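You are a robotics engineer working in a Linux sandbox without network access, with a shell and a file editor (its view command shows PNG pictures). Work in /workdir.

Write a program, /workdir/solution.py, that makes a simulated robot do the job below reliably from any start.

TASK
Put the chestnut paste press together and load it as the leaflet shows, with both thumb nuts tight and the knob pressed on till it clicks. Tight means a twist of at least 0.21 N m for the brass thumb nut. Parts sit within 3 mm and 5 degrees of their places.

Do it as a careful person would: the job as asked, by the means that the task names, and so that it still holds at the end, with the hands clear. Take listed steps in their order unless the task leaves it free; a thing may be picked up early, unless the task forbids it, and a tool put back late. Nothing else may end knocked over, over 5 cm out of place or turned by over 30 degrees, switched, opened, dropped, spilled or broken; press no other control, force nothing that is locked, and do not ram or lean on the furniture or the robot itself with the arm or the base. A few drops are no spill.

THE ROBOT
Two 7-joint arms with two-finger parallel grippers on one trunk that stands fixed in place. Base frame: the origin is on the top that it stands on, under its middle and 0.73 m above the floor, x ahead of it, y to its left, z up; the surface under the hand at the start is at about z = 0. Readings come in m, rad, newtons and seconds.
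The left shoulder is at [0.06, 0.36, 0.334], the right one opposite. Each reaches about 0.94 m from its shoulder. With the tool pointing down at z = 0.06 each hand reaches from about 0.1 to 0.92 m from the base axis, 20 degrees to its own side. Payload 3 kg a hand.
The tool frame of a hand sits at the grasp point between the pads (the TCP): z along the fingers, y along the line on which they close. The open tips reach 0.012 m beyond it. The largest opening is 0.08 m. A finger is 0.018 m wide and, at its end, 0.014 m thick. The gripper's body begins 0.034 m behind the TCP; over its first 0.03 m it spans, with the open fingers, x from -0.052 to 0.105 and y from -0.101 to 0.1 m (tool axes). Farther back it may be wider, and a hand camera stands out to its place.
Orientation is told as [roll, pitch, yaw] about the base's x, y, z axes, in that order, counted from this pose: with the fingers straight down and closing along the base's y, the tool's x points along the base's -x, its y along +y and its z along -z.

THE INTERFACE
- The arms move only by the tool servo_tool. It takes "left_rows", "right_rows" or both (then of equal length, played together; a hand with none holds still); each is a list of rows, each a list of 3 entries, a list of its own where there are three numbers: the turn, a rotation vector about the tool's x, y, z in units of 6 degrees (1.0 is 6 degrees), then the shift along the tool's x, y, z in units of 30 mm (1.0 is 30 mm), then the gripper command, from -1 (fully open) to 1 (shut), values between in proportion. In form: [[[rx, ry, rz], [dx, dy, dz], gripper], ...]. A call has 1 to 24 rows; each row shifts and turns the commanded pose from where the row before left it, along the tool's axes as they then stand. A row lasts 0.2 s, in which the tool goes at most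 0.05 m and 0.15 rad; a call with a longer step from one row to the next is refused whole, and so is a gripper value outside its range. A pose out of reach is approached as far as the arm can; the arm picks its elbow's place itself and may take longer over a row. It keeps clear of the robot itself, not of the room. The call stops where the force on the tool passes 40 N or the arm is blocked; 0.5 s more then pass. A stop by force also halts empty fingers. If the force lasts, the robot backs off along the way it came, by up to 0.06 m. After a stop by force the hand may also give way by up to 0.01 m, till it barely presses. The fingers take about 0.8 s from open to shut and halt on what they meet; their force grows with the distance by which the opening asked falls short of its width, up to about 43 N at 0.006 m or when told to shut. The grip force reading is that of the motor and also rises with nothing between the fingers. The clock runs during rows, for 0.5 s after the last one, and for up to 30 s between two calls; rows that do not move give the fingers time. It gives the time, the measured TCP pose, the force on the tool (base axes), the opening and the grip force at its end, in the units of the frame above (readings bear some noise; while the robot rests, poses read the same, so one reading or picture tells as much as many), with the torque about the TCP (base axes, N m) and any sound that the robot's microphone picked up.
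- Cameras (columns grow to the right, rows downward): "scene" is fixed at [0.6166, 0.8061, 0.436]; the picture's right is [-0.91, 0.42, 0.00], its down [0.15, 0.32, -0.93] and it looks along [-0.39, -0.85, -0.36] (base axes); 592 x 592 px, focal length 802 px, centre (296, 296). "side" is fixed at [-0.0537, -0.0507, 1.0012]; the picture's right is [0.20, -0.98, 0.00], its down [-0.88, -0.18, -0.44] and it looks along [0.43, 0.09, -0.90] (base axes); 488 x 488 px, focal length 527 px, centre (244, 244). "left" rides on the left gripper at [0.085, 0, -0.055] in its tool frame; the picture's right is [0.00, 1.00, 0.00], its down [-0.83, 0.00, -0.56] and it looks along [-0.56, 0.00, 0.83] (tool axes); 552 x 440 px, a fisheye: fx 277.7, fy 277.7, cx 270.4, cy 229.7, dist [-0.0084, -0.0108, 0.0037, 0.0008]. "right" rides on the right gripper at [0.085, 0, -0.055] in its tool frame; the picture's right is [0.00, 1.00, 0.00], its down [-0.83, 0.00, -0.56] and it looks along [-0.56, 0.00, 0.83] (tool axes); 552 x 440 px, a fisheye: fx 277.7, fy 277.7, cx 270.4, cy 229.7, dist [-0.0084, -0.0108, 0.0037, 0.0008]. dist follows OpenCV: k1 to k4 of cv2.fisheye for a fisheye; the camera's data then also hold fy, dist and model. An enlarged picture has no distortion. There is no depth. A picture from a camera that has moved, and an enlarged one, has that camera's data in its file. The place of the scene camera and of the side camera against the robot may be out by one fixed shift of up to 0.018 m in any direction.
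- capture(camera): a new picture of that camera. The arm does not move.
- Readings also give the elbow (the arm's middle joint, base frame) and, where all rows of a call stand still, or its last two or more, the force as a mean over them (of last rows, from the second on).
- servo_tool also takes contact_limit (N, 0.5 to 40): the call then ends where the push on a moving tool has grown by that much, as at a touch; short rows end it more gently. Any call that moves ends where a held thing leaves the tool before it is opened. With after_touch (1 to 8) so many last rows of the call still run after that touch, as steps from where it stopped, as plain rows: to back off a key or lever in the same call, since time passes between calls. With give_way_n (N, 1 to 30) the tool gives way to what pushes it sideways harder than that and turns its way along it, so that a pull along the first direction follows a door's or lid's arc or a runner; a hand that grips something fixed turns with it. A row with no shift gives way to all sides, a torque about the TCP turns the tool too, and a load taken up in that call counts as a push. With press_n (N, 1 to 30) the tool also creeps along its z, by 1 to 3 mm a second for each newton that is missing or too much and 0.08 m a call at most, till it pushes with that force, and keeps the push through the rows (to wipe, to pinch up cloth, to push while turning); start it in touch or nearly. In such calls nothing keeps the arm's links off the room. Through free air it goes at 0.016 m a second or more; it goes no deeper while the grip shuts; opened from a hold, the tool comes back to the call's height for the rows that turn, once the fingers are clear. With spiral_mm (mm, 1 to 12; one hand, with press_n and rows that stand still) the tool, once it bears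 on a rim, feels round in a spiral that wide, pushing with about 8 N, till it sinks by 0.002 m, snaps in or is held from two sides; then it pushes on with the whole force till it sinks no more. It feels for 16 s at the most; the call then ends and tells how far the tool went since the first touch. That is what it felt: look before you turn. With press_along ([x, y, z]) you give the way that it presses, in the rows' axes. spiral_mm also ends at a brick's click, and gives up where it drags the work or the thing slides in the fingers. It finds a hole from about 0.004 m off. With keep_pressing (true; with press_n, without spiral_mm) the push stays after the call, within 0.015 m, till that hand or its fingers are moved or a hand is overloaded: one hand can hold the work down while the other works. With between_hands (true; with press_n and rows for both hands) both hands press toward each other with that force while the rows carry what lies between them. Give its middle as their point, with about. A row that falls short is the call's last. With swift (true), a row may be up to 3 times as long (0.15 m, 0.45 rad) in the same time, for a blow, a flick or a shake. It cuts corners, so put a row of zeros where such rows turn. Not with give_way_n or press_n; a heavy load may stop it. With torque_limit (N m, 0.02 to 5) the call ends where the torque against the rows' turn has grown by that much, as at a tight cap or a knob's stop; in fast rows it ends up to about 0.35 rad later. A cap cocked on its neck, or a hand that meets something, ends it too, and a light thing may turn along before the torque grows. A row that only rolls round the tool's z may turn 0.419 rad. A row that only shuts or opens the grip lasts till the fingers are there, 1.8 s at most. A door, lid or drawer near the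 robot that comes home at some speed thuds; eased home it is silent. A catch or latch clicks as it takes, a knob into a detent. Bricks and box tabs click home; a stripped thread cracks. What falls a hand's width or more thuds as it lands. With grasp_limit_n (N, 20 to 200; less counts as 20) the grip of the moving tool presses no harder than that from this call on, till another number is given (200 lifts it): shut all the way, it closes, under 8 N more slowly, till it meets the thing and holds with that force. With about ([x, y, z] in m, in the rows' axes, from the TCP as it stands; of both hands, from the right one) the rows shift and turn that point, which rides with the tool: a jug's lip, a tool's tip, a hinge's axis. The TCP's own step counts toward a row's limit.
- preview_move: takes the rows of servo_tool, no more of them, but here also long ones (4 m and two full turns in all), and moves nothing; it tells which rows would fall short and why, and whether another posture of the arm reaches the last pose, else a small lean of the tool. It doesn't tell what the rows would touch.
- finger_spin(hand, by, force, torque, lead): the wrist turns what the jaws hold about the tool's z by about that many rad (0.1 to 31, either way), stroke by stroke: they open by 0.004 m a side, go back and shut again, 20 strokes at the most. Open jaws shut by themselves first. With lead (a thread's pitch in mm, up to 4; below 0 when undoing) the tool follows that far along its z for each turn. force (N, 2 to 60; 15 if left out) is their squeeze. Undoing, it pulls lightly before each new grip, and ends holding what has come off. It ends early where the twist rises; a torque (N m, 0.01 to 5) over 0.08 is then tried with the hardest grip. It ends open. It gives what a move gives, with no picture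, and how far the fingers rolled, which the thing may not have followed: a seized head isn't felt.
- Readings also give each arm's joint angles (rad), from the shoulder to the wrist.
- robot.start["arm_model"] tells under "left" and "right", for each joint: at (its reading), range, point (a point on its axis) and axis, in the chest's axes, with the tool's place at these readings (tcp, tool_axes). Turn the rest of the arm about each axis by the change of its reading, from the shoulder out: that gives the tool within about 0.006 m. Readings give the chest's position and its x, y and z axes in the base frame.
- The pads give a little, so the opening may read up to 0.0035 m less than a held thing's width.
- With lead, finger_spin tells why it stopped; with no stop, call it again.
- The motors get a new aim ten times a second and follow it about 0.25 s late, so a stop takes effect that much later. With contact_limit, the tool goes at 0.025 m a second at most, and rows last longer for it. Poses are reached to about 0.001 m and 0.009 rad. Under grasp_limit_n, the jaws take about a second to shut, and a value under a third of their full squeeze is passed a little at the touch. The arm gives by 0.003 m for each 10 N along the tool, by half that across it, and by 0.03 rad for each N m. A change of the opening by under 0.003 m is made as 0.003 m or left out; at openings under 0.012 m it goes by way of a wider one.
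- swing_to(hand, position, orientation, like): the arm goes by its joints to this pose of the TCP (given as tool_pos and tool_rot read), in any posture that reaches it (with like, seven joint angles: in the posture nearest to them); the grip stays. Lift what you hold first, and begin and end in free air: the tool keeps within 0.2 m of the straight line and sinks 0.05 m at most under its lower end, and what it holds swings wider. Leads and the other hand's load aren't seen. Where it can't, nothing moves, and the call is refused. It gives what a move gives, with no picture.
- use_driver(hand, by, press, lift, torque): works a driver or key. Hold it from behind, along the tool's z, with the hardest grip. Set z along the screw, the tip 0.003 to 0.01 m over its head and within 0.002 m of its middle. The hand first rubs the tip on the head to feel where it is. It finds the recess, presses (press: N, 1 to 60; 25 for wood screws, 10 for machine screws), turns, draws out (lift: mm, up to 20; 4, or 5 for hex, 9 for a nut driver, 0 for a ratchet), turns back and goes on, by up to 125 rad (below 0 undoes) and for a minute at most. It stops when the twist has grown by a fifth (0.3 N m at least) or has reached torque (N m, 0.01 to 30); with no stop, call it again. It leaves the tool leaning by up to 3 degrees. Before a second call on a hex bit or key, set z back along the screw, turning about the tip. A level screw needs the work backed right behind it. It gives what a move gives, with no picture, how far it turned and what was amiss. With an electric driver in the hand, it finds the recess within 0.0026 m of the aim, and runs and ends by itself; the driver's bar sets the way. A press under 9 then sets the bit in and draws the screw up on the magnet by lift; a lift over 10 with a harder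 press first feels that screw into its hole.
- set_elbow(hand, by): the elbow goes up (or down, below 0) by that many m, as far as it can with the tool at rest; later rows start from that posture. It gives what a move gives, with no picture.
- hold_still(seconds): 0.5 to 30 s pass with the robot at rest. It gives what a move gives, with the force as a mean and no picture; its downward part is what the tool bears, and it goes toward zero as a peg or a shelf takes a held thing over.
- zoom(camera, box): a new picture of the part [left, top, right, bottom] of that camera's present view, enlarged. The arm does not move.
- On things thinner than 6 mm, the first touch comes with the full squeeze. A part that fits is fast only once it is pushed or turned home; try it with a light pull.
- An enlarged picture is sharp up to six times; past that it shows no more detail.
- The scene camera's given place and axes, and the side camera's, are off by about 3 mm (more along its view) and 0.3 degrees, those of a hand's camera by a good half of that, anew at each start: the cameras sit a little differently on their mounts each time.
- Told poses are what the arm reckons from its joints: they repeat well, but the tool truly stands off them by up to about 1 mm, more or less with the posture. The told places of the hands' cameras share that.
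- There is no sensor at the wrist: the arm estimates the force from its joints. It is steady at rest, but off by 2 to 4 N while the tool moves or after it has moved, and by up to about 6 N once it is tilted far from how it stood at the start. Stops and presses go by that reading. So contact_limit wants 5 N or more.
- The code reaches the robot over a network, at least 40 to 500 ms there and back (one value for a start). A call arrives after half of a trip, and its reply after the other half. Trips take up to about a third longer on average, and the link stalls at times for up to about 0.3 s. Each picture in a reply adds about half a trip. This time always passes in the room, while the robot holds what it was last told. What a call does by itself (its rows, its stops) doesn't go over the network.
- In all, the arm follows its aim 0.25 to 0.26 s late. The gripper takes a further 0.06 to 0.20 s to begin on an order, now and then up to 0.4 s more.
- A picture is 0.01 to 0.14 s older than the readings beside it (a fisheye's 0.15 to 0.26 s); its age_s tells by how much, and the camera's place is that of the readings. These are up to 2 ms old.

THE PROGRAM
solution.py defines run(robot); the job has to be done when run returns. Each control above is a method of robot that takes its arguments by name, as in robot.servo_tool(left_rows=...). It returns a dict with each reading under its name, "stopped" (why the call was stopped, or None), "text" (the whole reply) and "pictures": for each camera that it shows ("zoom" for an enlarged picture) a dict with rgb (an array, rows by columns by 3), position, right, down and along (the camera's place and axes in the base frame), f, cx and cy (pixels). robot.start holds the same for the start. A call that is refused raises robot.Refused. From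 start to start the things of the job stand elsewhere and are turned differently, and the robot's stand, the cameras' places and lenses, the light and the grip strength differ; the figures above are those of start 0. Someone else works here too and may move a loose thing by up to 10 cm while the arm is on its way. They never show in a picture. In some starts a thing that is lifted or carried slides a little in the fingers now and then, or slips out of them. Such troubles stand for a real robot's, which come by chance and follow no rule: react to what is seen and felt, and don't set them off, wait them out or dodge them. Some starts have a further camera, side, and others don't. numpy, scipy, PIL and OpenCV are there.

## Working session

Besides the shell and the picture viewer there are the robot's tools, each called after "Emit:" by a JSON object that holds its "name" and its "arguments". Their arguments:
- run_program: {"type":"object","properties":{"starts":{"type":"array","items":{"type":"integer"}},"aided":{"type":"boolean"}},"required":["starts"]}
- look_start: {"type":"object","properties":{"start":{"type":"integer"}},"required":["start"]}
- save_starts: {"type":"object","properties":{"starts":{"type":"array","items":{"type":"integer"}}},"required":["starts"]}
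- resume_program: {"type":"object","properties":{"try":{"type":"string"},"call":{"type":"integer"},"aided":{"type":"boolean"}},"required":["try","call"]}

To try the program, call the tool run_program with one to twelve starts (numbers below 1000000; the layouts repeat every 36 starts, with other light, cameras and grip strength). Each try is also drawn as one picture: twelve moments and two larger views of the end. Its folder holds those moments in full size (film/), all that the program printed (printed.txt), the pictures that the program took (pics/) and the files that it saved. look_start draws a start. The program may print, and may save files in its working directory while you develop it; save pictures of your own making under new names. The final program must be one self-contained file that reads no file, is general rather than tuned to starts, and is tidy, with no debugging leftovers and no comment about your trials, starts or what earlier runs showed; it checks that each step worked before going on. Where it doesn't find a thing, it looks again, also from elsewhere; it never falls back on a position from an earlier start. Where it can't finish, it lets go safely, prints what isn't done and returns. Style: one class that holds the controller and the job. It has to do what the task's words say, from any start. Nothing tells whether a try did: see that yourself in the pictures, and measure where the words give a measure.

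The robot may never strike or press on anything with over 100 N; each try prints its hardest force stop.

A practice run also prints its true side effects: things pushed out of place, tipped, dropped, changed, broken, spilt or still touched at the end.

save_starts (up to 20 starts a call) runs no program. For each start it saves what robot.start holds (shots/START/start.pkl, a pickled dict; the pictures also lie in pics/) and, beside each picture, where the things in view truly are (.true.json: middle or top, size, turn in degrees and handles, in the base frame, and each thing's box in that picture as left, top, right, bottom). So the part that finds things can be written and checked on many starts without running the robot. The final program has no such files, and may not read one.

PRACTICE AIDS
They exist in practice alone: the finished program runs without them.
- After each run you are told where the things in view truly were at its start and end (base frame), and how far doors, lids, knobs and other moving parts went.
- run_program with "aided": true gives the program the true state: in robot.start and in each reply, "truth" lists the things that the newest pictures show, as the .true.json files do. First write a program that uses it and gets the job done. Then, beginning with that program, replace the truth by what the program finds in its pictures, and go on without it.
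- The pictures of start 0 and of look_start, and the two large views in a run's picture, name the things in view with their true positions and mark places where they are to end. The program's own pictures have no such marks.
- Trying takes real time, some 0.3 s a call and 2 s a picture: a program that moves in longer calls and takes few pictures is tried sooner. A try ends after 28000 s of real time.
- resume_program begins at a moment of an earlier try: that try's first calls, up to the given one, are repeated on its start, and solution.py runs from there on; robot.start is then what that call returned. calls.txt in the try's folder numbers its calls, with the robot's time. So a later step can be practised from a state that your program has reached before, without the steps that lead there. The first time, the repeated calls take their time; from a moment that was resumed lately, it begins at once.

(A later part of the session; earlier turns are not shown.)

```bash
cd /workdir && cat src/h_job.py
```

```text
# ----------------------------------------------------------------------------------------------
# The job
# ----------------------------------------------------------------------------------------------

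# Where each hand camera looks at the table from (x, y, yaw), first and when that isn't enough.
STATIONS = [{"left": [(360, 520, 0), (450, 180, 0), (220, 140, 0)],
             "right": [(360, -480, 0), (450, -180, 0), (220, -140, 0)]},
            {"left": [(260, 680, -40), (470, 380, -60), (380, 60, -30)],
             "right": [(260, -640, 40), (470, -380, 60), (380, -60, 30)]}]
SEARCH_ORDER = ["shelf", "bar", "ring", "die", "paste", "bush", "nut", "knob", "piston", "sleeve", "cup", "barrel"]
GRIP_LIMITS = {"cup": 20, "ring": 20, "barrel": 20, "nut": 36}
SEAT_SUPPORTS = {"ring": 0.55, "barrel": 0.27, "piston": 0.42}
DRAG_OPENING = 48
OVER_PISTON = 182
THREAD_LEAD = 1.25 / (2 * np.pi)
THREAD = 6 * 2 * np.pi
TIGHT, JAMMED = 0.24, 0.8
NUDGES = [[(0, 0, 0)], [(0, 0, 0), *circle(1.3, count=4)], [(0, 0, 0), *circle(2.2, count=6)]]
ATTEMPTS = 12
REFUSED, TROUBLED = 25, 6
STILL = np.zeros((2, 3))


class Job:
    """Drives the robot through the leaflet. A move that goes wrong raises RuntimeError."""

    def __init__(self, robot):
        self.robot = robot
        self.readings = robot.start
        self.asked = {hand: self.opening(hand) for hand in SIDES}
        self.fisheyes = {hand: lens_of(robot.start["pictures"][hand]) for hand in SIDES}
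        self.told_mounts = {hand: inverse(self.pose(hand)) @ told_eye(robot.start["pictures"][hand])
                            for hand in SIDES}
        self.mounts = {}
        self.room = Record(heights=np.float32(2000) * (CELLS[..., 0] > UNSEEN_FROM), brink=UNSEEN_FROM,
                           holders=np.zeros(MAP_SIZE, bool))
        self.loose = []
        self.press = []
        self.to_do = list(LEAFLET)
        self.hand = "left"
        self.load = None
        self.clicked = False
        self.lost = True
        self.own_ground = np.ones(MAP_SIZE, bool)
        self.backdrop = []
        self.fallen = {}
        self.doubts = []
        self.way = None
        self.shunned = []
        self.unseen = None
        self.troubles = 0
        self.fresh = False

    # Readings and plain moves of the working hand

    def pose(self, hand=None):
        hand = hand or self.hand
        axes = Rotation.from_euler("xyz", self.readings[hand + "_tool_rot"]).as_matrix() @ FINGERS_DOWN
        return frame(1000 * np.array(self.readings[hand + "_tool_pos"]), axes)

    def opening(self, hand=None):
        return 1000 * self.readings[(hand or self.hand) + "_opening"]

    def bearing(self):
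        """The upward force on the tool."""
        return self.readings[self.hand + "_contact_force"][2]

    def joints(self, hand=None):
        return np.array(self.readings[(hand or self.hand) + "_joint angles"])

    def command(self, name, **arguments):
        """Tells whether the call ended early: as the grip slackened, or at a touch or a twist that
        it was asked to feel for."""
        self.readings = getattr(self.robot, name)(**arguments)
        self.clicked |= "snap" in str(self.readings.get("heard"))
        stopped = self.readings["stopped"]
        if self.load and self.opening() < self.load.opening - 3:
            self.check_load()
            self.load.opening = self.opening()
            raise RuntimeError("it has shifted in the fingers")
        if stopped and "asked" not in stopped and not self.slackened():
            raise RuntimeError(stopped)
        return bool(stopped)

    def slackened(self):
        return "left the tool" in str(self.readings["stopped"])

    def grip_force(self):
        forces = []
        for _ in range(3):
            self.readings = self.robot.hold_still(seconds=0.5)
            forces.append(self.readings[self.hand + "_gripper_force"])
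        return np.mean(forces)

    def note_fall(self, part):
        """Notes the last known place of a part that may come to lie any way up, and that of its twin."""
        self.fallen[part.kind] = [other.pose[:2, 3] for other in [part, *self.loose] if other.kind == part.kind]

    def check_load(self):
        """Makes sure that the load is still felt in the fingers, or else seen there."""
        if self.load and (self.grip_force() < 0.3 or self.opening() < 1.5):
            if self.opening() < 1.5 or self.sight_load().support < 0.35:
                self.note_fall(self.held())
                self.load = self.way = None
                raise RuntimeError("it has slipped out of the fingers")

    def written(self, rows):
        """Rows, each a turn and a shift in the tool's axes, as the robot takes them."""
        grip = float(np.clip(1 - self.asked[self.hand] / 40, -1, 1))
        return {self.hand + "_rows": [[(np.array(turn) / (6 * DEG)).tolist(), (np.array(shift) / 30).tolist(), grip]
                                      for turn, shift in rows]}

    def play(self, rows, **options):
        return any(self.command("servo_tool", **self.written(rows[first:first + 24]), **options)
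                   for first in range(0, len(rows), 24))

    def rows_to(self, goal, pace):
        start = self.pose()
        turn, way = turn_between(start, goal), goal[:3, 3] - start[:3, 3]
        count = int(max(norm(way) / pace, norm(turn) / 0.12)) + 1
        return [(turn / count, way @ start[:3, :3] @ turned(turn * row / count) / count) for row in range(count)]

    def glide(self, goal, pace, settle=False, **options):
        """Moves the tool straight to a pose, by pace a row."""
        touched = self.play(self.rows_to(goal, pace) + [STILL] * 2 * settle, **options)
        if self.slackened():
            self.check_load()
            return self.glide(goal, pace, settle, **options)
        if not touched and norm(self.pose()[:3, 3] - goal[:3, 3]) > 6 + pace / 2:
            raise RuntimeError("the arm fell short of its aim")
        return touched

    def lift(self, height, pace, **options):
        return self.glide(raised(self.pose(), height), pace, **options)

    def grip(self, opening, **options):
        self.asked[self.hand] = min(opening, 80)
        self.play([STILL], **options)

    def skin(self):
        """Points on the hand and its load, in the tool's frame."""
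        load = [bounds(Record(kind=self.load.part.kind, pose=inverse(self.load.grasp)), 0)] if self.load else []
        return np.vstack([hand_skin(self.opening())[::2], *load])

    def maps(self, hand, angle=None, without=None):
        """What one hand has to keep clear of, with the other arm waiting at an angle."""
        heights = self.room.heights.copy()
        stamp_idle_arm(heights, OTHER[hand], angle or self.joints(OTHER[hand])[0])
        for part in self.loose + self.press:
            if part is not without:
                stamp_part(heights, part.kind, part.pose)
        return maps_of(heights, self.room.brink)

    def swing(self, goal):
        """Swings to a posture; tells whether there was a clear way."""
        chain = route(self.maps(self.hand), self.hand, self.joints(), goal, self.skin())
        for joints in chain:
            self.swing_straight(self.joints(), joints)
        return bool(chain)

    def swing_straight(self, start, goal):
        """Swings from one posture to another. Close to itself the robot only lets the tool glide."""
        pose = forward(self.hand, goal)
        if stray(self.hand, start, goal) < 140:
            try:
                angles = Rotation.from_matrix(pose[:3, :3] @ FINGERS_DOWN).as_euler("xyz")
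                while self.command("swing_to", hand=self.hand, position=(pose[:3, 3] / 1000).tolist(),
                                   orientation=angles.tolist(), like=goal.tolist()):
                    self.check_load()
                return
            except self.robot.Refused:
                if abs(goal - start).max() < 0.3:
                    self.glide(pose, 25)
                    return
        self.swing_straight(start, (start + goal) / 2)
        self.swing_straight((start + goal) / 2, goal)

    def rise(self):
        """Takes the hand and its load up, slowly at first, until they clear everything."""
        points = apply(self.pose(), self.skin())
        height, rows = TALLEST - FINGER_TIP - points[:, 2].min(), []
        for way, pace in (((0, 0, min(height, 32)), 8), (way_out(self.room.brink, points), 8),
                          ((0, 0, max(height - 32, 0)), 30)):
            count = int(np.ceil(norm(way) / pace))
            rows += [((0, 0, 0), way @ self.pose()[:3, :3] / max(count, 1))] * count
        if height > 2 and self.play(rows):
            self.check_load()
            self.rise()

    def waits(self, hand, angle):
        return abs((self.joints(hand) - np.r_[angle, PARKED[1:]]) / (1, 2, 2, 2, 2, 2, 2)).max() < 0.25

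    def waiting_angle(self, hand, poses):
        """The angle at which an arm waits so that its shoulder housing is out of the way of some poses."""
        x, y = min((pose[:2, 3] - shoulder(hand)[:2] for pose in poses), key=norm)
        away = np.arctan2(SIDES[hand] * y, x) - np.pi
        angle = PARKED[0] if np.hypot(x, y) > 340 else round(float(np.clip(away, -2.8, -1.3)), 1)
        return self.joints(hand)[0] if self.waits(hand, angle) else angle

    def use(self, hand, angle=PARKED[0]):
        """Makes one hand the working one; the other arm goes to wait at an angle."""
        other = OTHER[hand]
        if not self.waits(other, angle):
            self.hand = hand
            if norm((self.pose()[:3, 3] - shoulder(other))[:2]) < 300:
                self.swing(np.r_[READY, self.joints()[6]])
            self.hand = other
            if not self.swing(np.r_[angle, PARKED[1:]]):
                raise RuntimeError("the other arm can't get out of the way")
        self.hand = hand

    # Looking

    def view(self, picture):
        view = view_of(picture, told_eye(picture) @ inverse(self.told_mounts[self.hand]), self.mounts[self.hand])
        mask_hand(view, self.opening())
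        return view

    def zoom(self, middle, half):
        """An enlarged picture of a part of the hand camera's view."""
        middle = np.clip(middle, half, self.fisheyes[self.hand].size - half)
        box = np.r_[middle - half, middle + half].astype(float)
        return self.robot.zoom(camera=self.hand, box=box.tolist())["pictures"]["zoom"]

    def look_at(self, points):
        eye = self.pose() @ self.mounts[self.hand]
        pixels = through(self.fisheyes[self.hand], apply(inverse(eye), points))
        low, high = pixels.min(0), pixels.max(0)
        return self.view(self.zoom((low + high) / 2, np.clip(max(high - low) / 2, 48, 170)))

    def set_camera_right(self):
        told = self.told_mounts[self.hand]
        picture = self.zoom(self.fisheyes[self.hand].centre + (0, 105), np.array([160, 65]))
        self.mounts[self.hand] = shifted(told, -mount_error(view_of(picture, told_eye(picture) @ inverse(told), told)))

    def survey(self):
        """Maps the table and finds the base and the parts that are still to be fitted. The pictures,
        without these parts, are kept as the backdrop against which one that falls is looked for."""
        wide, close = [], []
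        for stations in STATIONS:
            for hand in sorted(SIDES, key=lambda hand: hand != self.hand):
                self.use(hand)
                self.grip(80)
                for x, y, yaw in stations[hand]:
                    axes = tool_axes(yaw * DEG, 22 * DEG)
                    tool = frame((x, y, 450) - axes @ self.told_mounts[hand][:3, 3], axes)
                    if not self.swing(easiest_posture(hand, tool)[0]):
                        raise RuntimeError("there is no clear way for the arm")
                    self.play([STILL])
                    if hand not in self.mounts:
                        self.set_camera_right()
                    wide.append(self.view(self.robot.capture(camera=hand)["pictures"][hand]))
                    close.append(self.view(self.zoom(self.fisheyes[hand].centre - (0, 60), 150)))
            self.room = room_of(wide, self.room.holders)
            for view in close:
                mask_leaflets(view, self.room)
            sure = self.find_press(close) and self.find_parts(close)
            if sure and self.troubles < 3:
                break
        if not self.press:
            raise RuntimeError("the base is not to be seen")
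        for part in self.press[:1] + self.loose:
            take_out(self.room, part)
        if sure and self.own_ground.all():
            self.own_ground = grown(self.room.bare, 4) | np.any([footprint(part, 80) for part in self.loose], 0)
        if not self.fallen:
            self.backdrop = close
            for view, part in product(close, self.loose):
                mask_out(view, bounds(part, 12))
        self.lost = False

    def choose(self, views, kind, allowed):
        """The likeliest part of a kind on the allowed cells; None if nothing is like it."""
        looks, found = LOOKS[kind], []
        doubts = [doubt.view for doubt in self.doubts if doubt.kind == kind]

        def trust(part):
            return 0.6 if any(sighted(view, part, (), 0.5) is None for view in doubts[-3:]) else 1

        def rank(part):
            way = min((norm(part.pose[:2, 3] - place) for place in self.fallen.get(kind, ())), default=0)
            return part.likeness * (1 + 1 / (1 + (way / 250) ** 2))

        usual, toppled = [(z, 0) for z in looks.rests], [(0, lean) for lean in looks.leans]
        table = allowed & ~footprint(self.press[0], 5)
        searches = [(table, usual), (table, toppled)]
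        if kind in self.fallen:
            perches = allowed & grown(self.room.holders | footprint(self.press[0], 0), SHAPES[kind].radius)
            near = np.any([norm(CELLS[..., :2] - place) < 160 for place in self.fallen[kind]], 0)
            searches = [(table & near, usual + toppled), (table & ~near, usual + toppled),
                        (perches, product(PERCHES, [0, *looks.leans]))]
            views = views + doubts[-1:]
        for cells, rests in searches:
            for part in find(views, kind, cells, rests, self.backdrop if kind in self.fallen else ()):
                if part.likeness > 0.4 * looks.usual:
                    part.likeness *= trust(part)
                    found.append(part)
            best = max(found, key=rank, default=None)
            if best and rank(best) > 1.3 * looks.usual:
                break
        if best and (doubts or kind in self.fallen):
            rests = sorted([best, *other_rests(views, best)], key=lambda part: -crispness(views, part))[:6]
            best.pose = max(rests, key=lambda part: trust(part) * crispness(views, part) + 0.03 * (part is best)).pose
        return best

    def find_press(self, views):
        """Finds the base, with whatever is fitted to it; tells whether its place is known."""
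        covered, best = cv2.blur(self.room.bare.astype(np.float32), (41, 41)) < 0.8, 0.3
< truncated lines 311-637 >
...ver the table by one of its posts."""
        tool, self.lost = plan.pick.tool, True
        depth = POST_TOP + 30 - tool[2, 3]
        self.go_down(raised(tool, depth))
        if self.glide(tool, 5, contact_limit=10):
            raise RuntimeError("the hand met something on its way down")
        self.grip(0, grasp_limit_n=200)
        if self.opening() < 3:
            raise RuntimeError("the fingers did not close on the post")
        self.play(self.rows_to(shifted(self.pose(), plan.way), 4) + [STILL])
        self.press = moved_press(self.press, plan.end)
        self.grip(DRAG_OPENING)
        self.lift(depth, 5)

    def held(self):
        return Record(kind=self.load.part.kind, pose=self.pose() @ inverse(self.load.grasp))

    def underside(self):
        return self.held().pose[2, 3]

    def lower_to(self, height, pace, force):
        """Lowers the load until its underside is at a height; tells whether it got there."""
        self.lift(height - self.underside(), pace, contact_limit=force)
        return self.underside() < height + 2

    def let_go(self):
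        """Opens the fingers and lifts them off the part, which is returned."""
        part, step = self.load.part, self.load.step
        part.pose, self.load = self.held().pose, None
        self.grip(step.width + 8)
        self.lift(self.overlap(part, self.pose()) + 8, 5)
        return part

    def set_down(self, put):
        """Puts the load on the table. Unless it was held upright, it has to be looked for afterwards."""
        put, load = self.bring(put), self.load
        self.go_down(raised(put.stance, 40) @ load.grasp)
        if not self.sight_load().sure or load.step not in LEAFLET:
            self.note_fall(self.held())
            self.lost = True
        if not self.glide(raised(put.stance, 6) @ load.grasp, 5, contact_limit=10):
            self.lift(-7, 1, contact_limit=6)
        self.loose.append(self.let_go())
        self.rise()

    def held_seat(self, step, gate):
        """A step's seat, turned as the load is."""
        seat, held = self.seat_of(step, gate), self.held().pose
        if SHAPES[step.kind].slab:
            return nearest_alike(step.kind, seat, held)
        return upright(seat[:3, 3], yaw_of(held))

    def look_over_seat(self, step):
        """Holds the load where one picture shows both it and what it has to go on or into."""
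        form, seat, top = SHAPES[step.kind], self.held_seat(step, 0), step.gates[0][1]
        mouth = Record(kind=step.kind, pose=raised(seat, top - step.seat))
        if form.slab:
            maps, side = self.maps(self.hand), np.copysign(1, self.load.grasp[1, 3])
            asides = [mouth.pose @ frame((0, side * way, 20)) @ self.load.grasp for way in (-60, -40, 70, 0)]
            tool = next((tool for tool in asides if descent_to(maps, self.hand, tool, self.skin(), 0)), asides[-1])
            points = apply(self.press[0].pose, list(product((-POST, POST), [0], (0, POST_TOP))))
        else:
            tool = raised(mouth.pose, 18 + 1.3 * form.radius) @ self.load.grasp
            points = apply(mouth.pose, np.vstack([circle(form.radius + 12), circle(form.radius + 12, -20)]))
        self.go_down(tool)
        self.sight_press(points, 8 if form.slab else 3)

    def pass_gate(self, step, gate, nudges):
        """Leads the load down past one of its gates, trying each nudge in turn."""
        height = step.gates[gate][1]
        seat = self.held_seat(step, gate)
        for nudge in nudges:
            for gap in (12, 6, 3, 1.5):
                if self.underside() > height + gap + 1 or gap < 2:
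                    tool = shifted(seat, np.add(nudge, (0, 0, height + gap - step.seat))) @ self.load.grasp
                    self.glide(tool, max(gap / 2, 2), contact_limit=8)
            free = self.bearing()
            if self.lower_to(max(height - 7, step.seat + max(step.short, 1)), 1.5, 8) and self.bearing() < free + 4:
                return True
            self.lift(height + 5 - self.underside(), 2)
        return False

    def insert(self, step, put):
        """Leads the load into its seat. From high above, a slab hides the press."""
        self.bring(put)
        if SHAPES[step.kind].slab:
            self.sight_load()
        else:
            self.sight_press(bounds(self.press[0], 0), 8)
        for nudges in NUDGES:
            if clearance(self.maps(self.hand), apply(raised(self.held_seat(step, -1), step.short) @ self.load.grasp,
                                                     hand_skin(step.width + 8)[:len(HAND_SKIN)])) < 0:
                raise RuntimeError(f"the hand has no room with the {step.kind} held like this")
            self.look_over_seat(step)
            if all(self.pass_gate(step, gate, nudges) for gate in range(len(step.gates))) and self.slide_home(step):
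                return
            self.lift(step.gates[0][1] + 20 - self.underside(), 5)
        raise RuntimeError(f"the {step.kind} does not go in")

    def slide_home(self, step):
        """Lowers the load the rest of the way, in line with the base as far as its guide has play."""
        off = (seated(step, self.press[0].pose).pose - self.seat_of(step))[:3, 3] * (1, 1, 0)
        if norm(off) > 0.5:
            self.glide(shifted(self.pose(), unit(off) * min(norm(off), 1.5)), 1, contact_limit=8)
        end = step.seat + step.short
        for force in (10, 13, 16):
            if self.underside() < end + 6 or self.lower_to(end + 4, 5, force):
                return self.lower_to(end - 0.5, 1, 6) or self.underside() < end + 3
        return False

    def roll(self, angle, sink=0.0, pace=0.38, **options):
        """Turns the tool about its own axis, clockwise from above; returns whether a twist
        stopped it and how far it got."""
        count, start = int(abs(angle) / pace) + 1, self.pose()
        twisted = self.play([((0, 0, angle / count), (0, 0, sink / count))] * count, **options)
        return twisted, (turn_between(start, self.pose())[2] - angle / 2 + np.pi) % (2 * np.pi) + angle / 2 - np.pi

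    def stroke(self, step, height, angle, pace, torque):
        """Grips the nut anew at a height and turns it on; returns what roll does."""
        self.grip(step.width + 10)
        first, last = free_roll(self.maps(self.hand), self.hand, self.joints(), hand_skin(step.width + 10))
        angle = min(angle, last - first)
        self.roll(min(last - angle, 0))
        x, y, _ = self.seat_of(step)[:3, 3]
        axes = tool_axes(yaw_of(self.pose() @ frame(rotation=FINGERS_DOWN)))
        self.glide(frame((x, y, max(height, OVER_PISTON)), axes), 2)
        self.grip(0)
        if self.opening() > step.width - 5:
            sink = min(angle * THREAD_LEAD, self.pose()[2, 3] - OVER_PISTON)
            result = self.roll(angle, sink, pace, torque_limit=torque)
            if self.opening() > step.width - 5:
                return result
        raise RuntimeError("the fingers have lost the nut")

    def screw_down(self, step, thread):
        """Turns the held nut down its post: fast over most of the thread that it surely has before it,
        then slowly until three strokes running end at a twist. After each twist comes a short stroke
        in which the pads slip, which they do past tight and well before the thread would suffer."""
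        top, turn, firm = self.underside() + step.tip + FINGER_TIP + 2, 0, 0
        load, self.load, self.unseen = self.load, None, seated(step, self.press[0].pose)
        for _ in range(120):
            height, free = top - turn * THREAD_LEAD, thread - 3 - turn
            twisted, angle = self.stroke(step, height, *((min(free, 4.2), 0.38, JAMMED) if free > 1 else (2, 0.1, TIGHT)))
            turn += angle + (self.stroke(step, height, 0.7, 0.2, JAMMED)[1] if twisted else 0)
            firm = firm + 1 if twisted and angle < 0.6 and turn > thread else 0
            if firm == 3:
                self.load = load
                return
            if turn > 1.5 * THREAD:
                break
        raise RuntimeError("the nut does not come tight")

    def press_home(self, step):
        """Pushes the knob with the shut fingers, ever deeper until it clicks. The arm's give limits
        the force, and each push is brief so as to spare the paste."""
        top = self.seat_of(step)[:3, 3] + (0, 0, SHAPES["knob"].height + step.short)
        axes = self.pose()[:3, :3]
        tool = frame(top - FINGER_TIP * axes[:, 2], axes)
        self.glide(raised(tool, 15), 5)
        self.grip(0)
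        for depth in (18, 22, 26, 29, 32, 35):
            if not self.clicked:
                self.glide(raised(tool, 3), 3, settle=True)
                self.play([((0, 0, 0), way * depth * axes[2]) for way in (-1, 1)])
        self.glide(raised(tool, 20), 5)
        self.grip(60)
        self.lift(45, 15, settle=True)
        if not self.clicked:
            raise RuntimeError("the knob does not click")

    def inspect(self, step):
        """The part in a step's seat, as the hand sees it from above; a knob is pressed home first."""
        part = self.sight_seat(step)
        if part and step.kind == "knob" and not self.clicked and part.pose[2, 3] < step.seat + 6:
            self.press_home(step)
            part = self.sight_seat(step)
        self.rise()
        return part

    def accept(self, step, part):
        """Adds a part to the press if it is in its place, else to the loose ones; tells which."""
        off = (part.pose - seated(step, self.press[0].pose).pose)[:3, 3]
        if norm(off[:2]) > 4 or off[2] > (3.5 if step.short else 4.5) or lean_of(part.pose) > 6 * DEG:
            self.loose.append(part)
            return False
        self.press = moved_press(self.press + [part], levelled(self.press[0].pose))
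        self.found_again(part.kind)
        return True

    def search_seat(self, step):
        """Looks for a missing part in its seat."""
        seat = self.seat_of(step)
        ways = [self.best_descent(self.maps(hand), hand, step, alike(step.kind, raised(seat, 60)),
                                  grasp_of(step, step.spots[0], 0), 30) for hand in SIDES]
        way = min((way for way in ways if way), key=lambda way: way.cost, default=None)
        if way:
            self.use(way.hand)
            self.grip(step.width + 30)
            if self.hover(way):
                self.go_down(way.tool)
                return self.inspect(step)
        return None

    def carry_out(self, step):
        """Takes a step's part one leg further; tells whether it is in its place then."""
        parts = [part for part in self.loose if part.kind == step.kind]
        missing = len(parts) < sum(other.kind == step.kind for other in self.to_do)
        if missing or self.unseen:
            part = self.search_seat(step) or (self.unseen if missing or self.doubts else None)
            if part and step.kind == "nut":
                self.loose.append(part)
            elif part and self.accept(step, part):
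                return True
            parts = [part] if part else parts
        plan = min((self.plan(step, part) for part in parts), key=lambda plan: plan.cost, default=None)
        if not plan:
            raise RuntimeError("it is not to be seen")
        stuck = plan.cost == np.inf
        if stuck and not self.fresh:
            self.lost = True
            return False
        if stuck or crampedness(self.press[0].pose) > 1:
            plan = self.plan_room(step, parts[0], self.tracks() + self.clearings(parts[0]) * int(stuck)) or plan
        if plan.cost == np.inf:
            self.troubles += 2
            raise RuntimeError("no hand can bring it to its place")
        self.use(plan.pick.hand, plan.angle)
        self.grip(plan.step.width + 12 if plan.part else DRAG_OPENING)
        if not self.hover(plan.pick):
            return False
        if not plan.part:
            self.drag(plan)
            return False
        self.take(plan.step, plan.part, plan.pick)
        if plan.final:
            return self.fit_in(step, plan.put)
        self.rise()
        self.set_down(plan.put)
        return False

    def fit_in(self, step, put):
        """Fits the load into the press; tells whether it is in its place then."""
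        self.clicked = False
        on_post = step.kind == "nut" and norm(self.load.part.pose[:3, 3] - self.seat_of(step)[:3, 3]) < 12
        if not on_post:
            self.rise()
            self.insert(step, put)
        if step.kind == "nut":
            self.screw_down(step, 0 if on_post else THREAD)
        self.let_go()
        self.lift(45, 15, settle=True)
        part, assumed = self.inspect(step), seated(step, self.press[0].pose)
        if part or self.clicked:
            return self.accept(step, assumed if self.clicked else part)
        self.unseen, self.way = None if step.kind == "knob" else assumed, None
        raise RuntimeError("it is not to be seen in its place")

    def free_hand(self):
        """After a trouble: lifts the hand clear and puts what it still holds on the table."""
        if not self.load:
            self.grip(self.opening() + 8)
        self.rise()
        if self.load:
            load, maps = self.load, self.maps(self.hand)
            stances = [stance for place in self.free_places(load.part)[:40] for stance in alike(load.part.kind, place)]
            self.set_down(self.best_descent(maps, self.hand, load.step, stances, load.grasp, 12) or load.pick)

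    def get_ready(self):
        """Lifts both hands from where they start and parks the one that looks second."""
        for self.hand in SIDES:
            tool = self.pose()
            self.glide(frame((min(tool[0, 3], 480), tool[1, 3], 400), tool[:3, :3]), 30)
        self.use("left")

    def attempt(self, action, subject):
        """Does something and returns what it gives; after a trouble, tells of it and returns None."""
        try:
            return action()
        except Exception as trouble:
            print(f"{subject}: {trouble}")
            self.lost = True
            self.shunned += [(self.way, TROUBLED)] if self.way else []
            return None
        finally:
            self.way = None

    def advance(self):
        self.fresh = self.lost
        if self.lost:
            self.free_hand()
            self.survey()
        return self.carry_out(self.to_do[0])

    def run(self):
        self.attempt(self.get_ready, "start")
        while self.to_do and self.troubles < ATTEMPTS:
            if self.attempt(self.advance, self.to_do[0].kind):
                self.to_do.pop(0)
                self.troubles = 0
            else:
                self.troubles += 1 if self.lost else 0.5
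        if self.to_do:
            self.attempt(self.free_hand, "end")
            print("Not done: " + ", ".join(step.kind for step in self.to_do))
        self.attempt(lambda: self.use(OTHER[self.hand]), "end")


def run(robot):
    Job(robot).run()
```

```bash
cd /workdir && sed -n 305,640p src/h_job.py
```

```text
            best.pose = max(rests, key=lambda part: trust(part) * crispness(views, part) + 0.03 * (part is best)).pose
        return best

    def find_press(self, views):
        """Finds the base, with whatever is fitted to it; tells whether its place is known."""
        covered, best = cv2.blur(self.room.bare.astype(np.float32), (41, 41)) < 0.8, 0.3
        for base in self.press[:1] + find(views, "base", self.room.within & covered, [(0, 0)]):
            press = moved_press(self.press or [base], base.pose)
            fit(views, [group(press, (3, 3, 2, 0, 0, 3))], reaches=(2, 1.5, 1, 1))
            score = likeness(views, press[0], press)
            if score > best:
                self.press, best = moved_press(press, levelled(press[0].pose)), score
        return bool(self.press)

    def find_parts(self, views):
        """Tells whether all parts were found beyond doubt."""
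        self.loose, sure = [], 0
        for kind in sorted((step.kind for step in self.to_do),
                           key=lambda kind: (kind in self.fallen, SEARCH_ORDER.index(kind))):
            allowed = self.room.within & self.own_ground
            for other in self.loose:
                allowed &= ~footprint(other, 0.7 * (SHAPES[kind].slab or (0, SHAPES[kind].radius))[1])
            part = self.choose(views, kind, allowed)
            if part:
                part.pose = settled(part)
                self.loose.append(part)
                sights = sum(in_sight(view, part.pose[:3, 3]) for view in views)
                sure += part.likeness > 0.65 * LOOKS[kind].usual and (sights > 2 or kind not in self.fallen)
        return sure == len(self.to_do)

    def sight_part(self, part):
        """Measures where a loose part stands, from close by."""
        others = [other for other in [*self.loose, *self.press, POLE_FOOT] if other is not part]
        view = self.look_at(bounds(part, 10))
        pose = sighted(view, part, others, 0.5 * 0.85 ** len(self.doubts))
        if pose is None:
            self.doubts.append(Record(kind=part.kind, view=view))
            raise RuntimeError(f"the {part.kind} is not where it was")
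        part.pose = pose

    def sight_load(self, view=None, others=()):
        """Measures how the load sits in the fingers, if it is to be made out there."""
        load, view = self.load, view or self.look_at(bounds(self.held(), 12))
        squeeze = view.tool @ np.diag([1, load.opening / load.step.width if load.part.kind == "paste" else 1, 1, 1])
        kept = Record(kind=load.part.kind, pose=squeeze @ inverse(load.grasp))
        shift = best_shift(view, [kept], lattice((12, 0, 12), 0.6) @ view.tool[:3, :3].T, others)
        slid = Record(kind=kept.kind, pose=shifted(kept.pose, shift))
        for body in (kept, slid):
            fit([view], [group([body], (1.5, 0.7, 1.5, 0.7, 2, 0.7 if SHAPES[body.kind].slab else 0))], others)
            body.support = support(view, [body], others)
        seen = slid if slid.support > 1.1 * kept.support else kept
        seen.sure = seen.support > max(0.2, 0.4 * 0.9 ** self.troubles * (seen.kind == "ring"))
        if seen.sure:
            held = inverse(squeeze) @ seen.pose
            load.grasp = inverse(frame(held[:3, 3], Rotation.from_matrix(held[:3, :3]).as_matrix()))
        return seen

    def sight_press(self, points, reach):
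        """Measures where the press and the load are, in one picture of some points."""
        view = self.look_at(np.vstack([points, bounds(self.held(), 5)]))
        held = self.sight_load(view, self.press)
        if not held.sure:
            self.check_load()
            raise RuntimeError("it does not sit right in the fingers")
        seen = press_in(view, self.press, reach, [held])
        if support(view, seen, [held]) < 0.2:
            raise RuntimeError("the press is not where it was")
        self.press = seen

    def sight_seat(self, step):
        """The part that sits in a step's seat or is caught just above it; None if none is seen."""
        part = seated(step, self.press[0].pose)
        view = self.look_at(bounds(part, 20))
        *self.press, home = press_in(view, self.press + [part], 3)
        shift = best_shift(view, [home], lattice((3, 3, 12), 0.7) + (0, 0, 13), self.press)
        caught = Record(kind=step.kind, pose=shifted(home.pose, shift))
        fit([view], [group([caught], (1, 1, 1.5, 2, 2, 0.5 if SHAPES[step.kind].slab else 0))], self.press)
        for part in (home, caught):
            part.support = support(view, [part], self.press)
        least = SEAT_SUPPORTS.get(step.kind, 0.33)
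        if caught.support > max(1.2 * home.support + 0.03, least + 0.08):
            return caught
        return home if home.support > least else None

    # Planning

    def seat_of(self, step, gate=-1):
        """Where a step's part sits when it is in line with one of its gates."""
        kind, height = step.gates[gate]
        guide = next((part for part in self.press if part.kind == kind), self.press[0]).pose
        x, y, _ = apply(guide, (step.at, 0, height - guide[2, 3]))
        return upright((x, y, step.seat), yaw_of(self.press[0].pose))

    def blame(self, way):
        """What a descent costs more because ones like it have led to trouble."""
        return sum(weight * (1 if norm(turn_between(bad.tool, way.tool)) < 0.5 else 0.2) for bad, weight in self.shunned
                   if bad.hand == way.hand and norm(bad.tool[:3, 3] - way.tool[:3, 3]) < 30)

    def best_descent(self, maps, hand, step, stances, grasp, gap, screw=False):
        """The cheapest descent that brings a grasp, with a gap to open by, to one of a part's stances."""
        skin, found = hand_skin(step.width + gap), []
        for stance in stances if fits_hand(step.kind, grasp) else []:
            way = descent_to(maps, hand, stance @ grasp, skin, TALLEST + step.tip)
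            if way and self.blame(way) < 2 * REFUSED:
                way.stances, way.stance, way.grasp = stances, stance, grasp
                way.cost += self.blame(way)
                found.append(way)
        if screw:
            found = sorted(found, key=lambda way: way.cost)[:8]
            for way in found:
                way.cost += 8 / (np.ptp(free_roll(maps, hand, way.low, skin)) + 0.01) - 1.6
        return min(found, key=lambda way: way.cost, default=None)

    def free_places(self, part, reserved=False):
        taken = ~self.room.bare | reserved
        for other in self.loose + self.press:
            if other is not part:
                taken |= footprint(other, 4)
        return free_places(part.kind, taken, (self.room.heights > 50) | footprint(self.press[0], 0))

    def plan(self, step, part, reserved=False):
        """How to take a part and where to bring it: to the press, or else to a place on the table
        from which it can get there. Given reserved cells, it is only to be taken off them."""
        if lean_of(part.pose) > FALLEN:
            return self.plan_turn(step, part, reserved)
        maps = lru_cache(None)(lambda hand, angle: self.maps(hand, angle, part))
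        stops = [part.pose, raised(self.seat_of(step), step.short)]

        @lru_cache(None)
        def descent(stop, hand, angle, spot, tilt):
            return self.best_descent(maps(hand, angle), hand, step, alike(step.kind, stops[stop]),
                                     grasp_of(step, spot, tilt), 8 if stop == 1 else 12,
                                     stop == 1 and step.kind == "nut")

        def leg(start, end):
            best = Record(cost=np.inf)
            tilts = TILTS[:1] if end == 1 and step.kind == "nut" else TILTS
            for tilt, hand, spot in product(tilts, SIDES, step.spots):
                angle = self.waiting_angle(OTHER[hand], [stops[stop] for stop in (start, end) if stop < 2])
                cost = tilt_cost(tilt, end == 1) + 0.6 * (hand != self.hand)
                ways = {}
                for stop in sorted((start, end)):
                    ways[stop] = cost < best.cost - 0.6 and descent(stop, hand, angle, spot, tilt)
                    cost += ways[stop].cost if ways[stop] else np.inf
                if cost < best.cost:
                    best = Record(cost=cost, part=part, step=step, angle=angle, pick=ways[start], put=ways[end],
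                                  final=end == 1)
            return best

        aside = np.any(reserved)
        best = Record(cost=np.inf) if aside else leg(0, 1)
        if best.cost > 12:
            for place in self.free_places(part, reserved)[slice(90) if SHAPES[part.kind].slab else slice(0, 48, 4)]:
                stops.append(place)
                first = leg(0, len(stops) - 1)
                if first.cost + RELAY_COST < best.cost:
                    first.cost += RELAY_COST + (0 if aside else leg(len(stops) - 1, 1).cost)
                    best = min(best, first, key=lambda plan: plan.cost)
        if best.cost > CARRY_COST and SHAPES[part.kind].slab and part.kind in self.fallen:
            best = min(best, self.plan_turn(step, part, reserved), key=lambda plan: plan.cost)
        return best

    def plan_turn(self, step, part, reserved):
        """How to take a fallen part and put it down turned towards upright, or else at a better place."""
        angles = {hand: self.waiting_angle(OTHER[hand], [part.pose]) for hand in SIDES}
        maps = {hand: self.maps(hand, angles[hand], part) for hand in SIDES}
        free, best = self.free_places(part, reserved), Record(cost=np.inf)
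        if SHAPES[part.kind].slab:
            places = [pose for place in free[:140:7] for pose in alike(part.kind, place)]
            turns = tips_of(step, part.pose)
        else:
            places = [pose for place in free[:48:8] for pose in alike(part.kind, place)[::3]]
            turns = turns_of(step, lean_of(part.pose)) + carries_of(step, lean_of(part.pose))
        for turn, hand in product(sorted(turns, key=lambda turn: turn.cost), SIDES):
            if turn.cost + 2 > best.cost:
                break
            hold = turn.hold
            if hand not in hold.picks:
                hold.picks[hand] = self.best_descent(maps[hand], hand, hold.step, alike(step.kind, part.pose),
                                                     hold.grasp, 12)
            pick = hold.picks[hand]
            if pick and turn.cost + pick.cost < best.cost:
                put = self.best_descent(maps[hand], hand, hold.step, [place @ turn.rest for place in places],
                                        hold.grasp, 8)
                if put and turn.cost + pick.cost + put.cost < best.cost:
                    best = Record(cost=turn.cost + pick.cost + put.cost, part=part, step=hold.step, angle=angles[hand],
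                                  pick=pick, put=put, final=False)
        return best

    def imagined(self, base, gone):
        """The job as it would stand with the base in another pose and some loose parts gone."""
        job = copy(self)
        job.press = moved_press(self.press, base)
        job.loose = [part for part in self.loose if all(part is not other for other in gone)]
        return job

    def clearings(self, part):
        """Ways to make room around a part by putting its neighbours aside."""
        near = sorted(self.loose, key=lambda other: norm(other.pose[:2, 3] - part.pose[:2, 3]))[1:4]
        return [Record(poses=[self.press[0].pose], gone=gone, reserved=footprint(part, 130), cost=2 * len(gone))
                for gone in [[other] for other in near] + [near] * (len(near) > 1)]

    def tracks(self):
        """Ways to make room by dragging the press, once the parts on its track are put aside."""
        base, options = self.press[0].pose, []
        fixed = ~self.room.bare & ~np.any([footprint(other, 20) for other in self.loose + self.press], 0)
        fixed |= (self.room.heights > 8) | (robot_heights() > 0) & ~footprint(self.press[0], 14)
        for at, way in product((-POST, POST), np.vstack([circle(length, count=16) for length in (60, 100, 140, 190)])):
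            poses, track = dragged(base, at, way), np.zeros(MAP_SIZE, np.float32)
            for pose in poses:
                stamp(track, bounds(Record(kind="base", pose=pose), 6), 1)
            if crampedness(poses[-1]) < 0.8 and not (fixed & (track > 0)).any():
                gone = [other for other in self.loose if track[cell_of(bounds(other, 8))].any()]
                options.append(Record(poses=poses, gone=gone, reserved=grown(track > 0, 50), at=at, way=way,
                                      cost=3 + norm(way) / 50 + 2 * len(gone) + 6 * crampedness(poses[-1])))
        return options

    def plan_drag(self, option):
        """How to grip a post low down, so that the hand has room all along its track."""
        post, found = upright(apply(option.poses[0], (option.at, 0, DRAG_GRIP.seat))), []
        for hand in SIDES:
            angle = self.waiting_angle(OTHER[hand], [post, shifted(post, option.way)])
            maps = {share: self.imagined(option.poses[round(share * (len(option.poses) - 1))], option.gone)
                    .maps(hand, angle) for share in (0, 0.33, 0.67, 1)}
            for stance, tilt in product(alike("sleeve", post), (-60, 72, 84)):
                tool, ways = stance @ grasp_of(DRAG_GRIP, (0, 0), tilt * DEG) @ frame((0, 0, 7)), []
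                for share in maps:
                    ways.append(all(ways) and descent_to(maps[share], hand, shifted(tool, share * option.way),
                                                         hand_skin(DRAG_OPENING), TALLEST))
                if all(ways):
                    pull = max(0.2 - unit(option.way) @ tool[:3, 2], 0)
                    found.append(Record(cost=max(way.cost for way in ways) + 15 * pull + self.blame(ways[0]), part=None,
                                        angle=angle, pick=ways[0], way=option.way, end=option.poses[-1]))
        return min(found, key=lambda plan: plan.cost, default=Record(cost=np.inf))

    def plan_room(self, step, part, options):
        """The next thing to do in the best of some ways to make room for a part; None if none helps."""
        steps, best, least = {step.kind: step for step in LEAFLET}, None, np.inf
        for option in sorted(options, key=lambda option: option.cost):
            if option.cost + 2 > least:
                break
            plans = [self.plan_drag(option)] if len(option.poses) > 1 else []
            later = self.imagined(option.poses[-1], option.gone).plan(step, part)
            cost = option.cost + sum(plan.cost for plan in [later, *plans]) / 5
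            if cost < least:
                asides = [self.plan(steps[other.kind], other, option.reserved) for other in option.gone]
                first = min(asides or plans, key=lambda plan: plan.cost)
                if first.cost < np.inf:
                    best, least = first, cost
        return best

    # Handling

    def before_sill(self, tool):
        return shifted(tool, way_out(self.room.brink, apply(tool, self.skin())))

    def go_down(self, tool):
        """Goes to a pose below, slowly over the last part of the way."""
        free = self.before_sill(tool)
        if self.pose()[2, 3] > tool[2, 3] + 30:
            self.glide(raised(free, 24), 30)
        if free[0, 3] < tool[0, 3] - 5:
            self.glide(free, 8)
        self.glide(tool, 8, settle=True)

    def hover(self, way):
        """Swings to the top of a descent; tells whether the robot agrees that it can go down there."""
        self.way = way
        if self.swing(way.high):
            self.play([STILL])
            rows = self.rows_to(self.before_sill(way.tool), 25)
            if "short" not in self.robot.preview_move(**self.written(rows))["text"]:
                return True
        self.shunned.append((way, REFUSED))
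        return False

    def bring(self, put):
        """Carries the load to the top of a descent, or of one like it if that one won't do."""
        load, stances = self.load, put.stances
        for _ in range(4):
            if put and self.hover(put):
                return put
            put = self.best_descent(self.maps(self.hand), self.hand, load.step, stances, load.grasp, 8,
                                    load.step.kind == "nut")
        raise RuntimeError("the hand can't bring it down")

    def overlap(self, part, tool):
        """How far a part reaches up past the finger tips, with the tool in a pose."""
        return corners_of(part.kind, part.pose)[:, 2].max() - tool[2, 3] + FINGER_TIP

    def take(self, step, part, pick):
        part.pose = pick.stance
        self.sight_part(part)
        tool = grasp_on(part, pick.grasp)
        self.go_down(raised(tool, self.overlap(part, tool) + 25))
        if len(self.doubts) < 2:
            self.sight_part(part)
        tool = grasp_on(part, pick.grasp)
        self.note_fall(part)
        self.glide(raised(tool, self.overlap(part, tool) + 5), 5)
        if all(self.glide(tool, 3, contact_limit=8) and self.pose()[2, 3] > tool[2, 3] + 2.5 for _ in range(2)):
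            raise RuntimeError("the hand met something on its way down")
        if part.kind == "cup" and lean_of(part.pose) > UPSIDE_DOWN:
            self.lift(-8, 1, contact_limit=6)  # Only its rim, down on the table, gives a hold.
        if part.kind == "paste":
            self.pinch(step.width)
        else:
            self.grip(0, grasp_limit_n=GRIP_LIMITS.get(part.kind, 200))
        if not -step.slack < self.opening() - step.width < 2:
            raise RuntimeError("the fingers did not close on it")
        off = inverse(part.pose @ pick.grasp) @ self.pose()
        grasp = pick.grasp @ frame(off[:3, 3] * (1, 0, 1), spin(1, turn_between(np.eye(4), off)[1]))
        self.loose = [other for other in self.loose if other is not part]
        self.load = Record(part=part, step=step, grasp=grasp, opening=self.opening(), pick=pick)
        self.found_again(part.kind)

    def found_again(self, kind):
        self.fallen.pop(kind, None)
        self.doubts, self.unseen = [], None

    def pinch(self, width):
        """Holds something soft. Jaws that come from far or ask for much squeeze it too hard."""
        for opening in width - np.arange(1.6, 6):
            self.grip(width + 8, grasp_limit_n=200)
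            self.grip(opening + 3.2)
            self.grip(opening)
            self.grip(self.opening() if self.opening() > opening - 3 else opening)
            if self.grip_force() > 0.6:
                return
        raise RuntimeError("the fingers did not close on it")

    def drag(self, plan):
        """Draws the press over the table by one of its posts."""
        tool, self.lost = plan.pick.tool, True
        depth = POST_TOP + 30 - tool[2, 3]
        self.go_down(raised(tool, depth))
```

```bash
cd /workdir && cat dev/trace.py; cat dev/build.sh; cat dev/story.py; ls dev; nproc
```

```text
# ======================= development tracer =======================
import zlib as _z, base64 as _b, pickle as _pk, time as _tm, os as _os, sys as _sys
np.set_printoptions(suppress=True, precision=1, linewidth=200)
_NAMES={'press base':'base','catch cup':'cup','barrel shelf':'shelf','perforated die':'die','red seal ring':'ring','clear barrel':'barrel','chestnut paste roll':'paste','piston':'piston','long sleeve':'sleeve','top bar':'bar','guide bush':'bush','brass thumb nut':'nut','round knob':'knob'}
_print=print
def print(*a,echo=True):
    if echo or OFFLINE:_print(*[str(x)[:150] for x in a],flush=True)
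    if not OFFLINE:
        with open('trace.txt','a') as f:_print(*a,file=f)
class _Rec:
    def __init__(s,robot,n=0):
        s.r=robot;s.Refused=robot.Refused;s.start=robot.start;s.n=n;s.truth=[];s.f=open('replies.pkl','wb') if not OFFLINE else None;s.keep('start',{},robot.start)
    def keep(s,name,kw,r):
        if isinstance(r,dict) and r.get('pictures'):s.truth=r.get('truth') or []
        if s.f:
            if isinstance(r,dict):
                r={k:v for k,v in r.items() if k!='arm_model'}
                r['pictures']={k:{**p,'rgb':None} for k,p in (r.get('pictures') or {}).items()};r.pop('text',None)
            _pk.dump((name,kw,r),s.f);s.f.flush()
    def __getattr__(s,name):
        def call(**kw):
            try:r=getattr(s.r,name)(**kw)
            except s.Refused as e:s.keep(name,kw,str(e));print('   REFUSED',name,str(e)[:200],echo=False);raise
            s.n+=1;s.keep(name,kw,r);return r
        return call
class Traced(Job):
    def say(s,*a): print(f"#{s.robot.n} {s.readings['t']:.0f}s",*a,echo=False)
    def true(s,body):
        c=apply(body.pose,(0,0,SHAPES[body.kind].height/2));T=[t for t in s.robot.truth if _NAMES.get(t['name'])==body.kind]
        if not T:return None,None
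        t=min(T,key=lambda t:norm(np.array(t['centre'])*1000-c));return c-np.array(t['centre'])*1000,t
    def err(s,body):
        e,t=s.true(body)
        if e is None:return ''
        y=f" dyaw {(yaw_of(body.pose)/DEG-t['yaw']+90)%180-90:.1f}" if SHAPES[body.kind].slab else ''
        return f"ERR {body.kind} {e@s.pose()[:3,:3]*(1,1,-1)} lean {lean_of(body.pose)/DEG:.1f}/{t['tilt']}{y}"
    def command(s,name,**kw):
        try:return super().command(name,**kw)
        finally:
            r=s.readings;f=_sys._getframe(1);names=[]
            while f and f.f_code.co_name not in('carry_out','run'):
                if f.f_code.co_name not in('play','<genexpr>','glide','lift','command'):names.append(f.f_code.co_name)
                f=f.f_back
            names=[n for i,n in enumerate(names) if n not in names[:i]]
            s.say('  .',s.hand[0],'<'.join(names[:2]),s.pose()[:3,3],f"u={s.underside():.1f}" if s.load else '',f"w={s.opening():.1f}",'F',np.array(r[s.hand+'_contact_force']),f"tq {r[s.hand+'_wrist_torque'][2]}" if 'roll' in names else '',('STOP '+r['stopped'][r['stopped'].find(':')+1:][:60]) if r['stopped'] else '',('HEARD '+str(r['heard'])) if r.get('heard') else '')
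    def survey(s):
        t=_tm.process_time();super().survey()
        s.say('SURVEY cpu %.0f'%(_tm.process_time()-t),'base',s.press[0].pose[:2,3],round(yaw_of(s.press[0].pose)/DEG),' '.join(f"{p.kind}({p.pose[0,3]:.0f},{p.pose[1,3]:.0f}{'' if lean_of(p.pose)<.07 else ',L%.0f'%(lean_of(p.pose)/DEG)}):{p.likeness:.2f}" for p in s.loose))
    def plan_room(s,step,part,options):
        t=_tm.process_time();Traced.quiet=True;p=super().plan_room(step,part,options);Traced.quiet=False
        s.say('PLAN ROOM',None if not p else p.part.kind if p.part else f"drag {p.pick.hand} {p.pick.tool[:3,3]} {p.pick.tool[:3,2]} by {p.way} to {p.end[:2,3]} {yaw_of(p.end)/DEG:.0f}",'cpu %.0f'%(_tm.process_time()-t));return p
    def plan(s,step,part,reserved=False):
        t=_tm.process_time();p=super().plan(step,part,reserved)
        if getattr(Traced,'quiet',0):return p
        s.say('PLAN',step.kind,'cost %.1f'%p.cost,'' if p.cost==np.inf else f"{p.pick.hand} tilt {lean_of(p.pick.tool@frame(rotation=FINGERS_DOWN))/DEG:.0f} pick {p.pick.cost:.1f} put {p.put.cost:.1f} {'' if p.final else 'RELAY'+str(p.put.stance[:2,3])}",'cpu %.0f'%(_tm.process_time()-t));return p
    def carry_out(s,step):
        s.say('rss',__import__('resource').getrusage(0).ru_maxrss//1024,'=====',step.kind)
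        if s.robot.f:open(f'state{s.robot.n}.z','wb').write(_z.compress(_pk.dumps((s.robot.n,{k:v for k,v in s.__dict__.items() if k not in('robot','readings','last','survey','free_hand','get_ready')}|{'backdrop':[]}))))
        if len(LEAFLET)-len(s.to_do)>=ONLY:raise _Enough()
        return super().carry_out(step)
    def advance(s):
        try:return super().advance()
        except Exception as e:
            if not isinstance(e,(RuntimeError,s.robot.Refused)):
                import traceback;print('BUG',traceback.format_exc(),echo=False);print('BUG')
            raise
    def rise(s):
        if s.load and not s.lost and s.load.part.kind in DROPS and lean_of(s.held().pose)<.3 and s.load.part.kind==s.to_do[0].kind and len(s.to_do) not in s.__dict__.setdefault('dropped',set()):
            s.dropped.add(len(s.to_do));rng=np.random.default_rng(int(s.readings['t']*100));h=rng.uniform(40,240);v=rng.uniform(0,25)*(h>170)
            points=apply(s.pose(),s.skin());s.lift(32,8);s.glide(shifted(s.pose(),way_out(s.room.brink,points)),8)
            if h>170:super().rise()
            else:s.lift(h-32,30)
            way=unit((np.array([400,0,0])-s.pose()[:3,3])*(1,1,0))*v@s.pose()[:3,:3]
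            s.say('DROP',s.load.part.kind,'h %.0f v %.0f'%(s.underside(),v));s.asked[s.hand]=s.opening()+10
            try:s.play([((0,0,0.04*(v>0)),way)]*3)
            except RuntimeError:pass
            s.load and s.note_fall(s.held());s.load=s.way=None;raise RuntimeError('it has slipped out of the fingers')
        return super().rise()
    def hover(s,way):
        ok=super().hover(way)
        s.say('  . hover ok' if ok else 'HOVER refused',s.hand[0],way.tool[:3,3],'%.1f'%way.cost,way.high,way.low)
        return ok
    def look_at(s,points):
        s.last=super().look_at(points);return s.last
    def sight_part(s,part):
        p0=part.pose.copy()
        try:super().sight_part(part)
        finally:s.say('PART',part.kind,'moved',part.pose[:3,3]-p0[:3,3],'like %.2f'%likeness([s.last],part,[o for o in s.loose+s.press if o is not part]),s.err(part))
    def sight_load(s,view=None,others=()):
        view=view or s.look_at(bounds(s.held(),12))
        g=s.load.grasp.copy();s.kept=Record(kind=s.load.part.kind,pose=view.tool@inverse(g));before=s.err(s.kept)
        load=s.load
        try:r=super().sight_load(view,others);s.kept=r or s.kept;return r
        finally:s.say('LOAD',s.kept.kind,'change',(inverse(load.grasp)-inverse(g))[:3,3],turn_between(g,load.grasp)/DEG,'sup %.2f'%support(view,[s.kept],others),s.err(s.kept),'| prior',before[4:])
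    def sight_press(s,points,reach):
        p0=s.press[0].pose.copy()
        try:super().sight_press(points,reach)
        finally:
            g=next(p for p in s.press if p.kind==s.load.step.gates[0][0]);a,b=s.true(s.kept)[0],s.true(g)[0]
            s.say('PRESS',reach,'moved',s.press[0].pose[:3,3]-p0[:3,3],'%.1f'%((yaw_of(s.press[0].pose)-yaw_of(p0))/DEG),'sup %.2f'%support(s.last,s.press,[s.kept]),s.err(g),'' if a is None or b is None else f"REL {(a-b)@s.pose()[:3,:3]}")
    def sight_seat(s,step):
        p=super().sight_seat(step)
        s.say('SEAT',step.kind,*(('sup %.2f'%p.support,'off',p.pose[:3,3]-s.seat_of(step)[:3,3],s.err(p)) if p else ['NONE']));return p
RESUME=None
ONLY=99
DROPS=()
class _Enough(BaseException):pass
OFFLINE=False
def run(robot):
    if RESUME:
        n,state=_pk.loads(_z.decompress(_b.b64decode(RESUME)));job=Traced.__new__(Traced);job.__dict__.update(state);job.robot=_Rec(robot,n);job.readings=robot.start
        job.to_do=LEAFLET[len(LEAFLET)-len(job.to_do):];job.get_ready=lambda:None
    else:job=Traced(_Rec(robot))
    try:job.run()
    except _Enough:pass
    job.say('END cpu %.0f'%_tm.process_time())
#!/bin/bash
cd /workdir
if [ "$1" = final ]; then cat src/*.py > solution.py; else cat src/*.py dev/trace.py > solution.py; fi
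if [ -n "$2" ]; then python3 -c "
import base64,sys
s=open('solution.py').read();open('solution.py','w').write(s.replace('RESUME=None','RESUME=%r'%base64.b64encode(open('$2','rb').read())))"; fi
python3 -c "compile(open('solution.py').read(),'s','exec')"
# short story of the troubles of runs
import sys,re,glob
for d in sorted(sum((glob.glob(f'/workdir/runs/{a}*') for a in sys.argv[1:]),[])):
    print('==',d.split('/')[-1]);blocks=[];kind=None
    for l in open(d+'/trace.txt'):
        l=l.strip()
        if '=====' in l:
            k=l.split()[-1]
            if k!=kind:kind=k;blocks.append([k])
            continue
        if not blocks or '   . ' in l:continue
        if 'SURVEY' in l:l=l.split()[0]+' S '+' '.join(x[len(kind):] for x in re.findall(kind+r'\([^ ]*',l))
        elif 'PLAN' in l:l=' '.join(l.split()[3:]).replace(kind+' cost ','').replace('left tilt ','l').replace('right tilt ','r');l=re.sub(r' pick.*put [0-9.]+','',l);l=re.sub(r' cpu \d\d?$','',l);l=re.sub(r'RELAY\[[^\]]*\]','R',l)
        elif 'DROP' in l:l='!'+' '.join(l.split()[:1]+l.split()[4:])
        elif 'HOVER' in l:l='hover'
        elif l[0]!='#':l='!'+l.replace(kind+': ','').replace('it has slipped out of the fingers','slip').replace(f'the {kind} is not where it was','gone')[:70]
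        else:continue
        if l!=blocks[-1][-1]:blocks[-1].append(l)
    for b in blocks:
        if any(x[0]=='!' or x.startswith('ROOM') for x in b):print('  ',' | '.join(b)[:1100])
at.py
base.py
build.sh
decoy.py
diag.py
dims.py
e
e1.py
e2.py
e3.py
e4.py
e5.py
e6.py
ed.py
fallcases.py
fallrun.py
fallset.py
falltest.py
falseseat.py
frompics.py
gates.py
k1.py
kin.py
lay.py
lib.py
log.sh
m1.py
m2.py
m3.py
m4.py
m5.py
m6.py
m7.py
maps.py
meas.py
mont.py
nuts.py
p1.py
p2.py
par.sh
plantest.py
plantest2.py
plantest3.py
py
rep.py
replay.py
room10.pkl
room11.pkl
room12.pkl
room14.pkl
room17.pkl
room3.pkl
room4.pkl
room5.pkl
room6.pkl
room7.pkl
room8.pkl
room9.pkl
scan.py
showshots.py
sil.py
slides.py
story.py
t1.py
t2.py
trace.py
v1.py
v2.py
v3.py
v4.py
v5.py
v6.py
v7.py
x1.py
2
```

```bash
cd /workdir && dev/build.sh && grep -n "^DROPS\|^ONLY\|^RESUME" solution.py
```

```text
2322:RESUME=None
2323:ONLY=99
2324:DROPS=()
```

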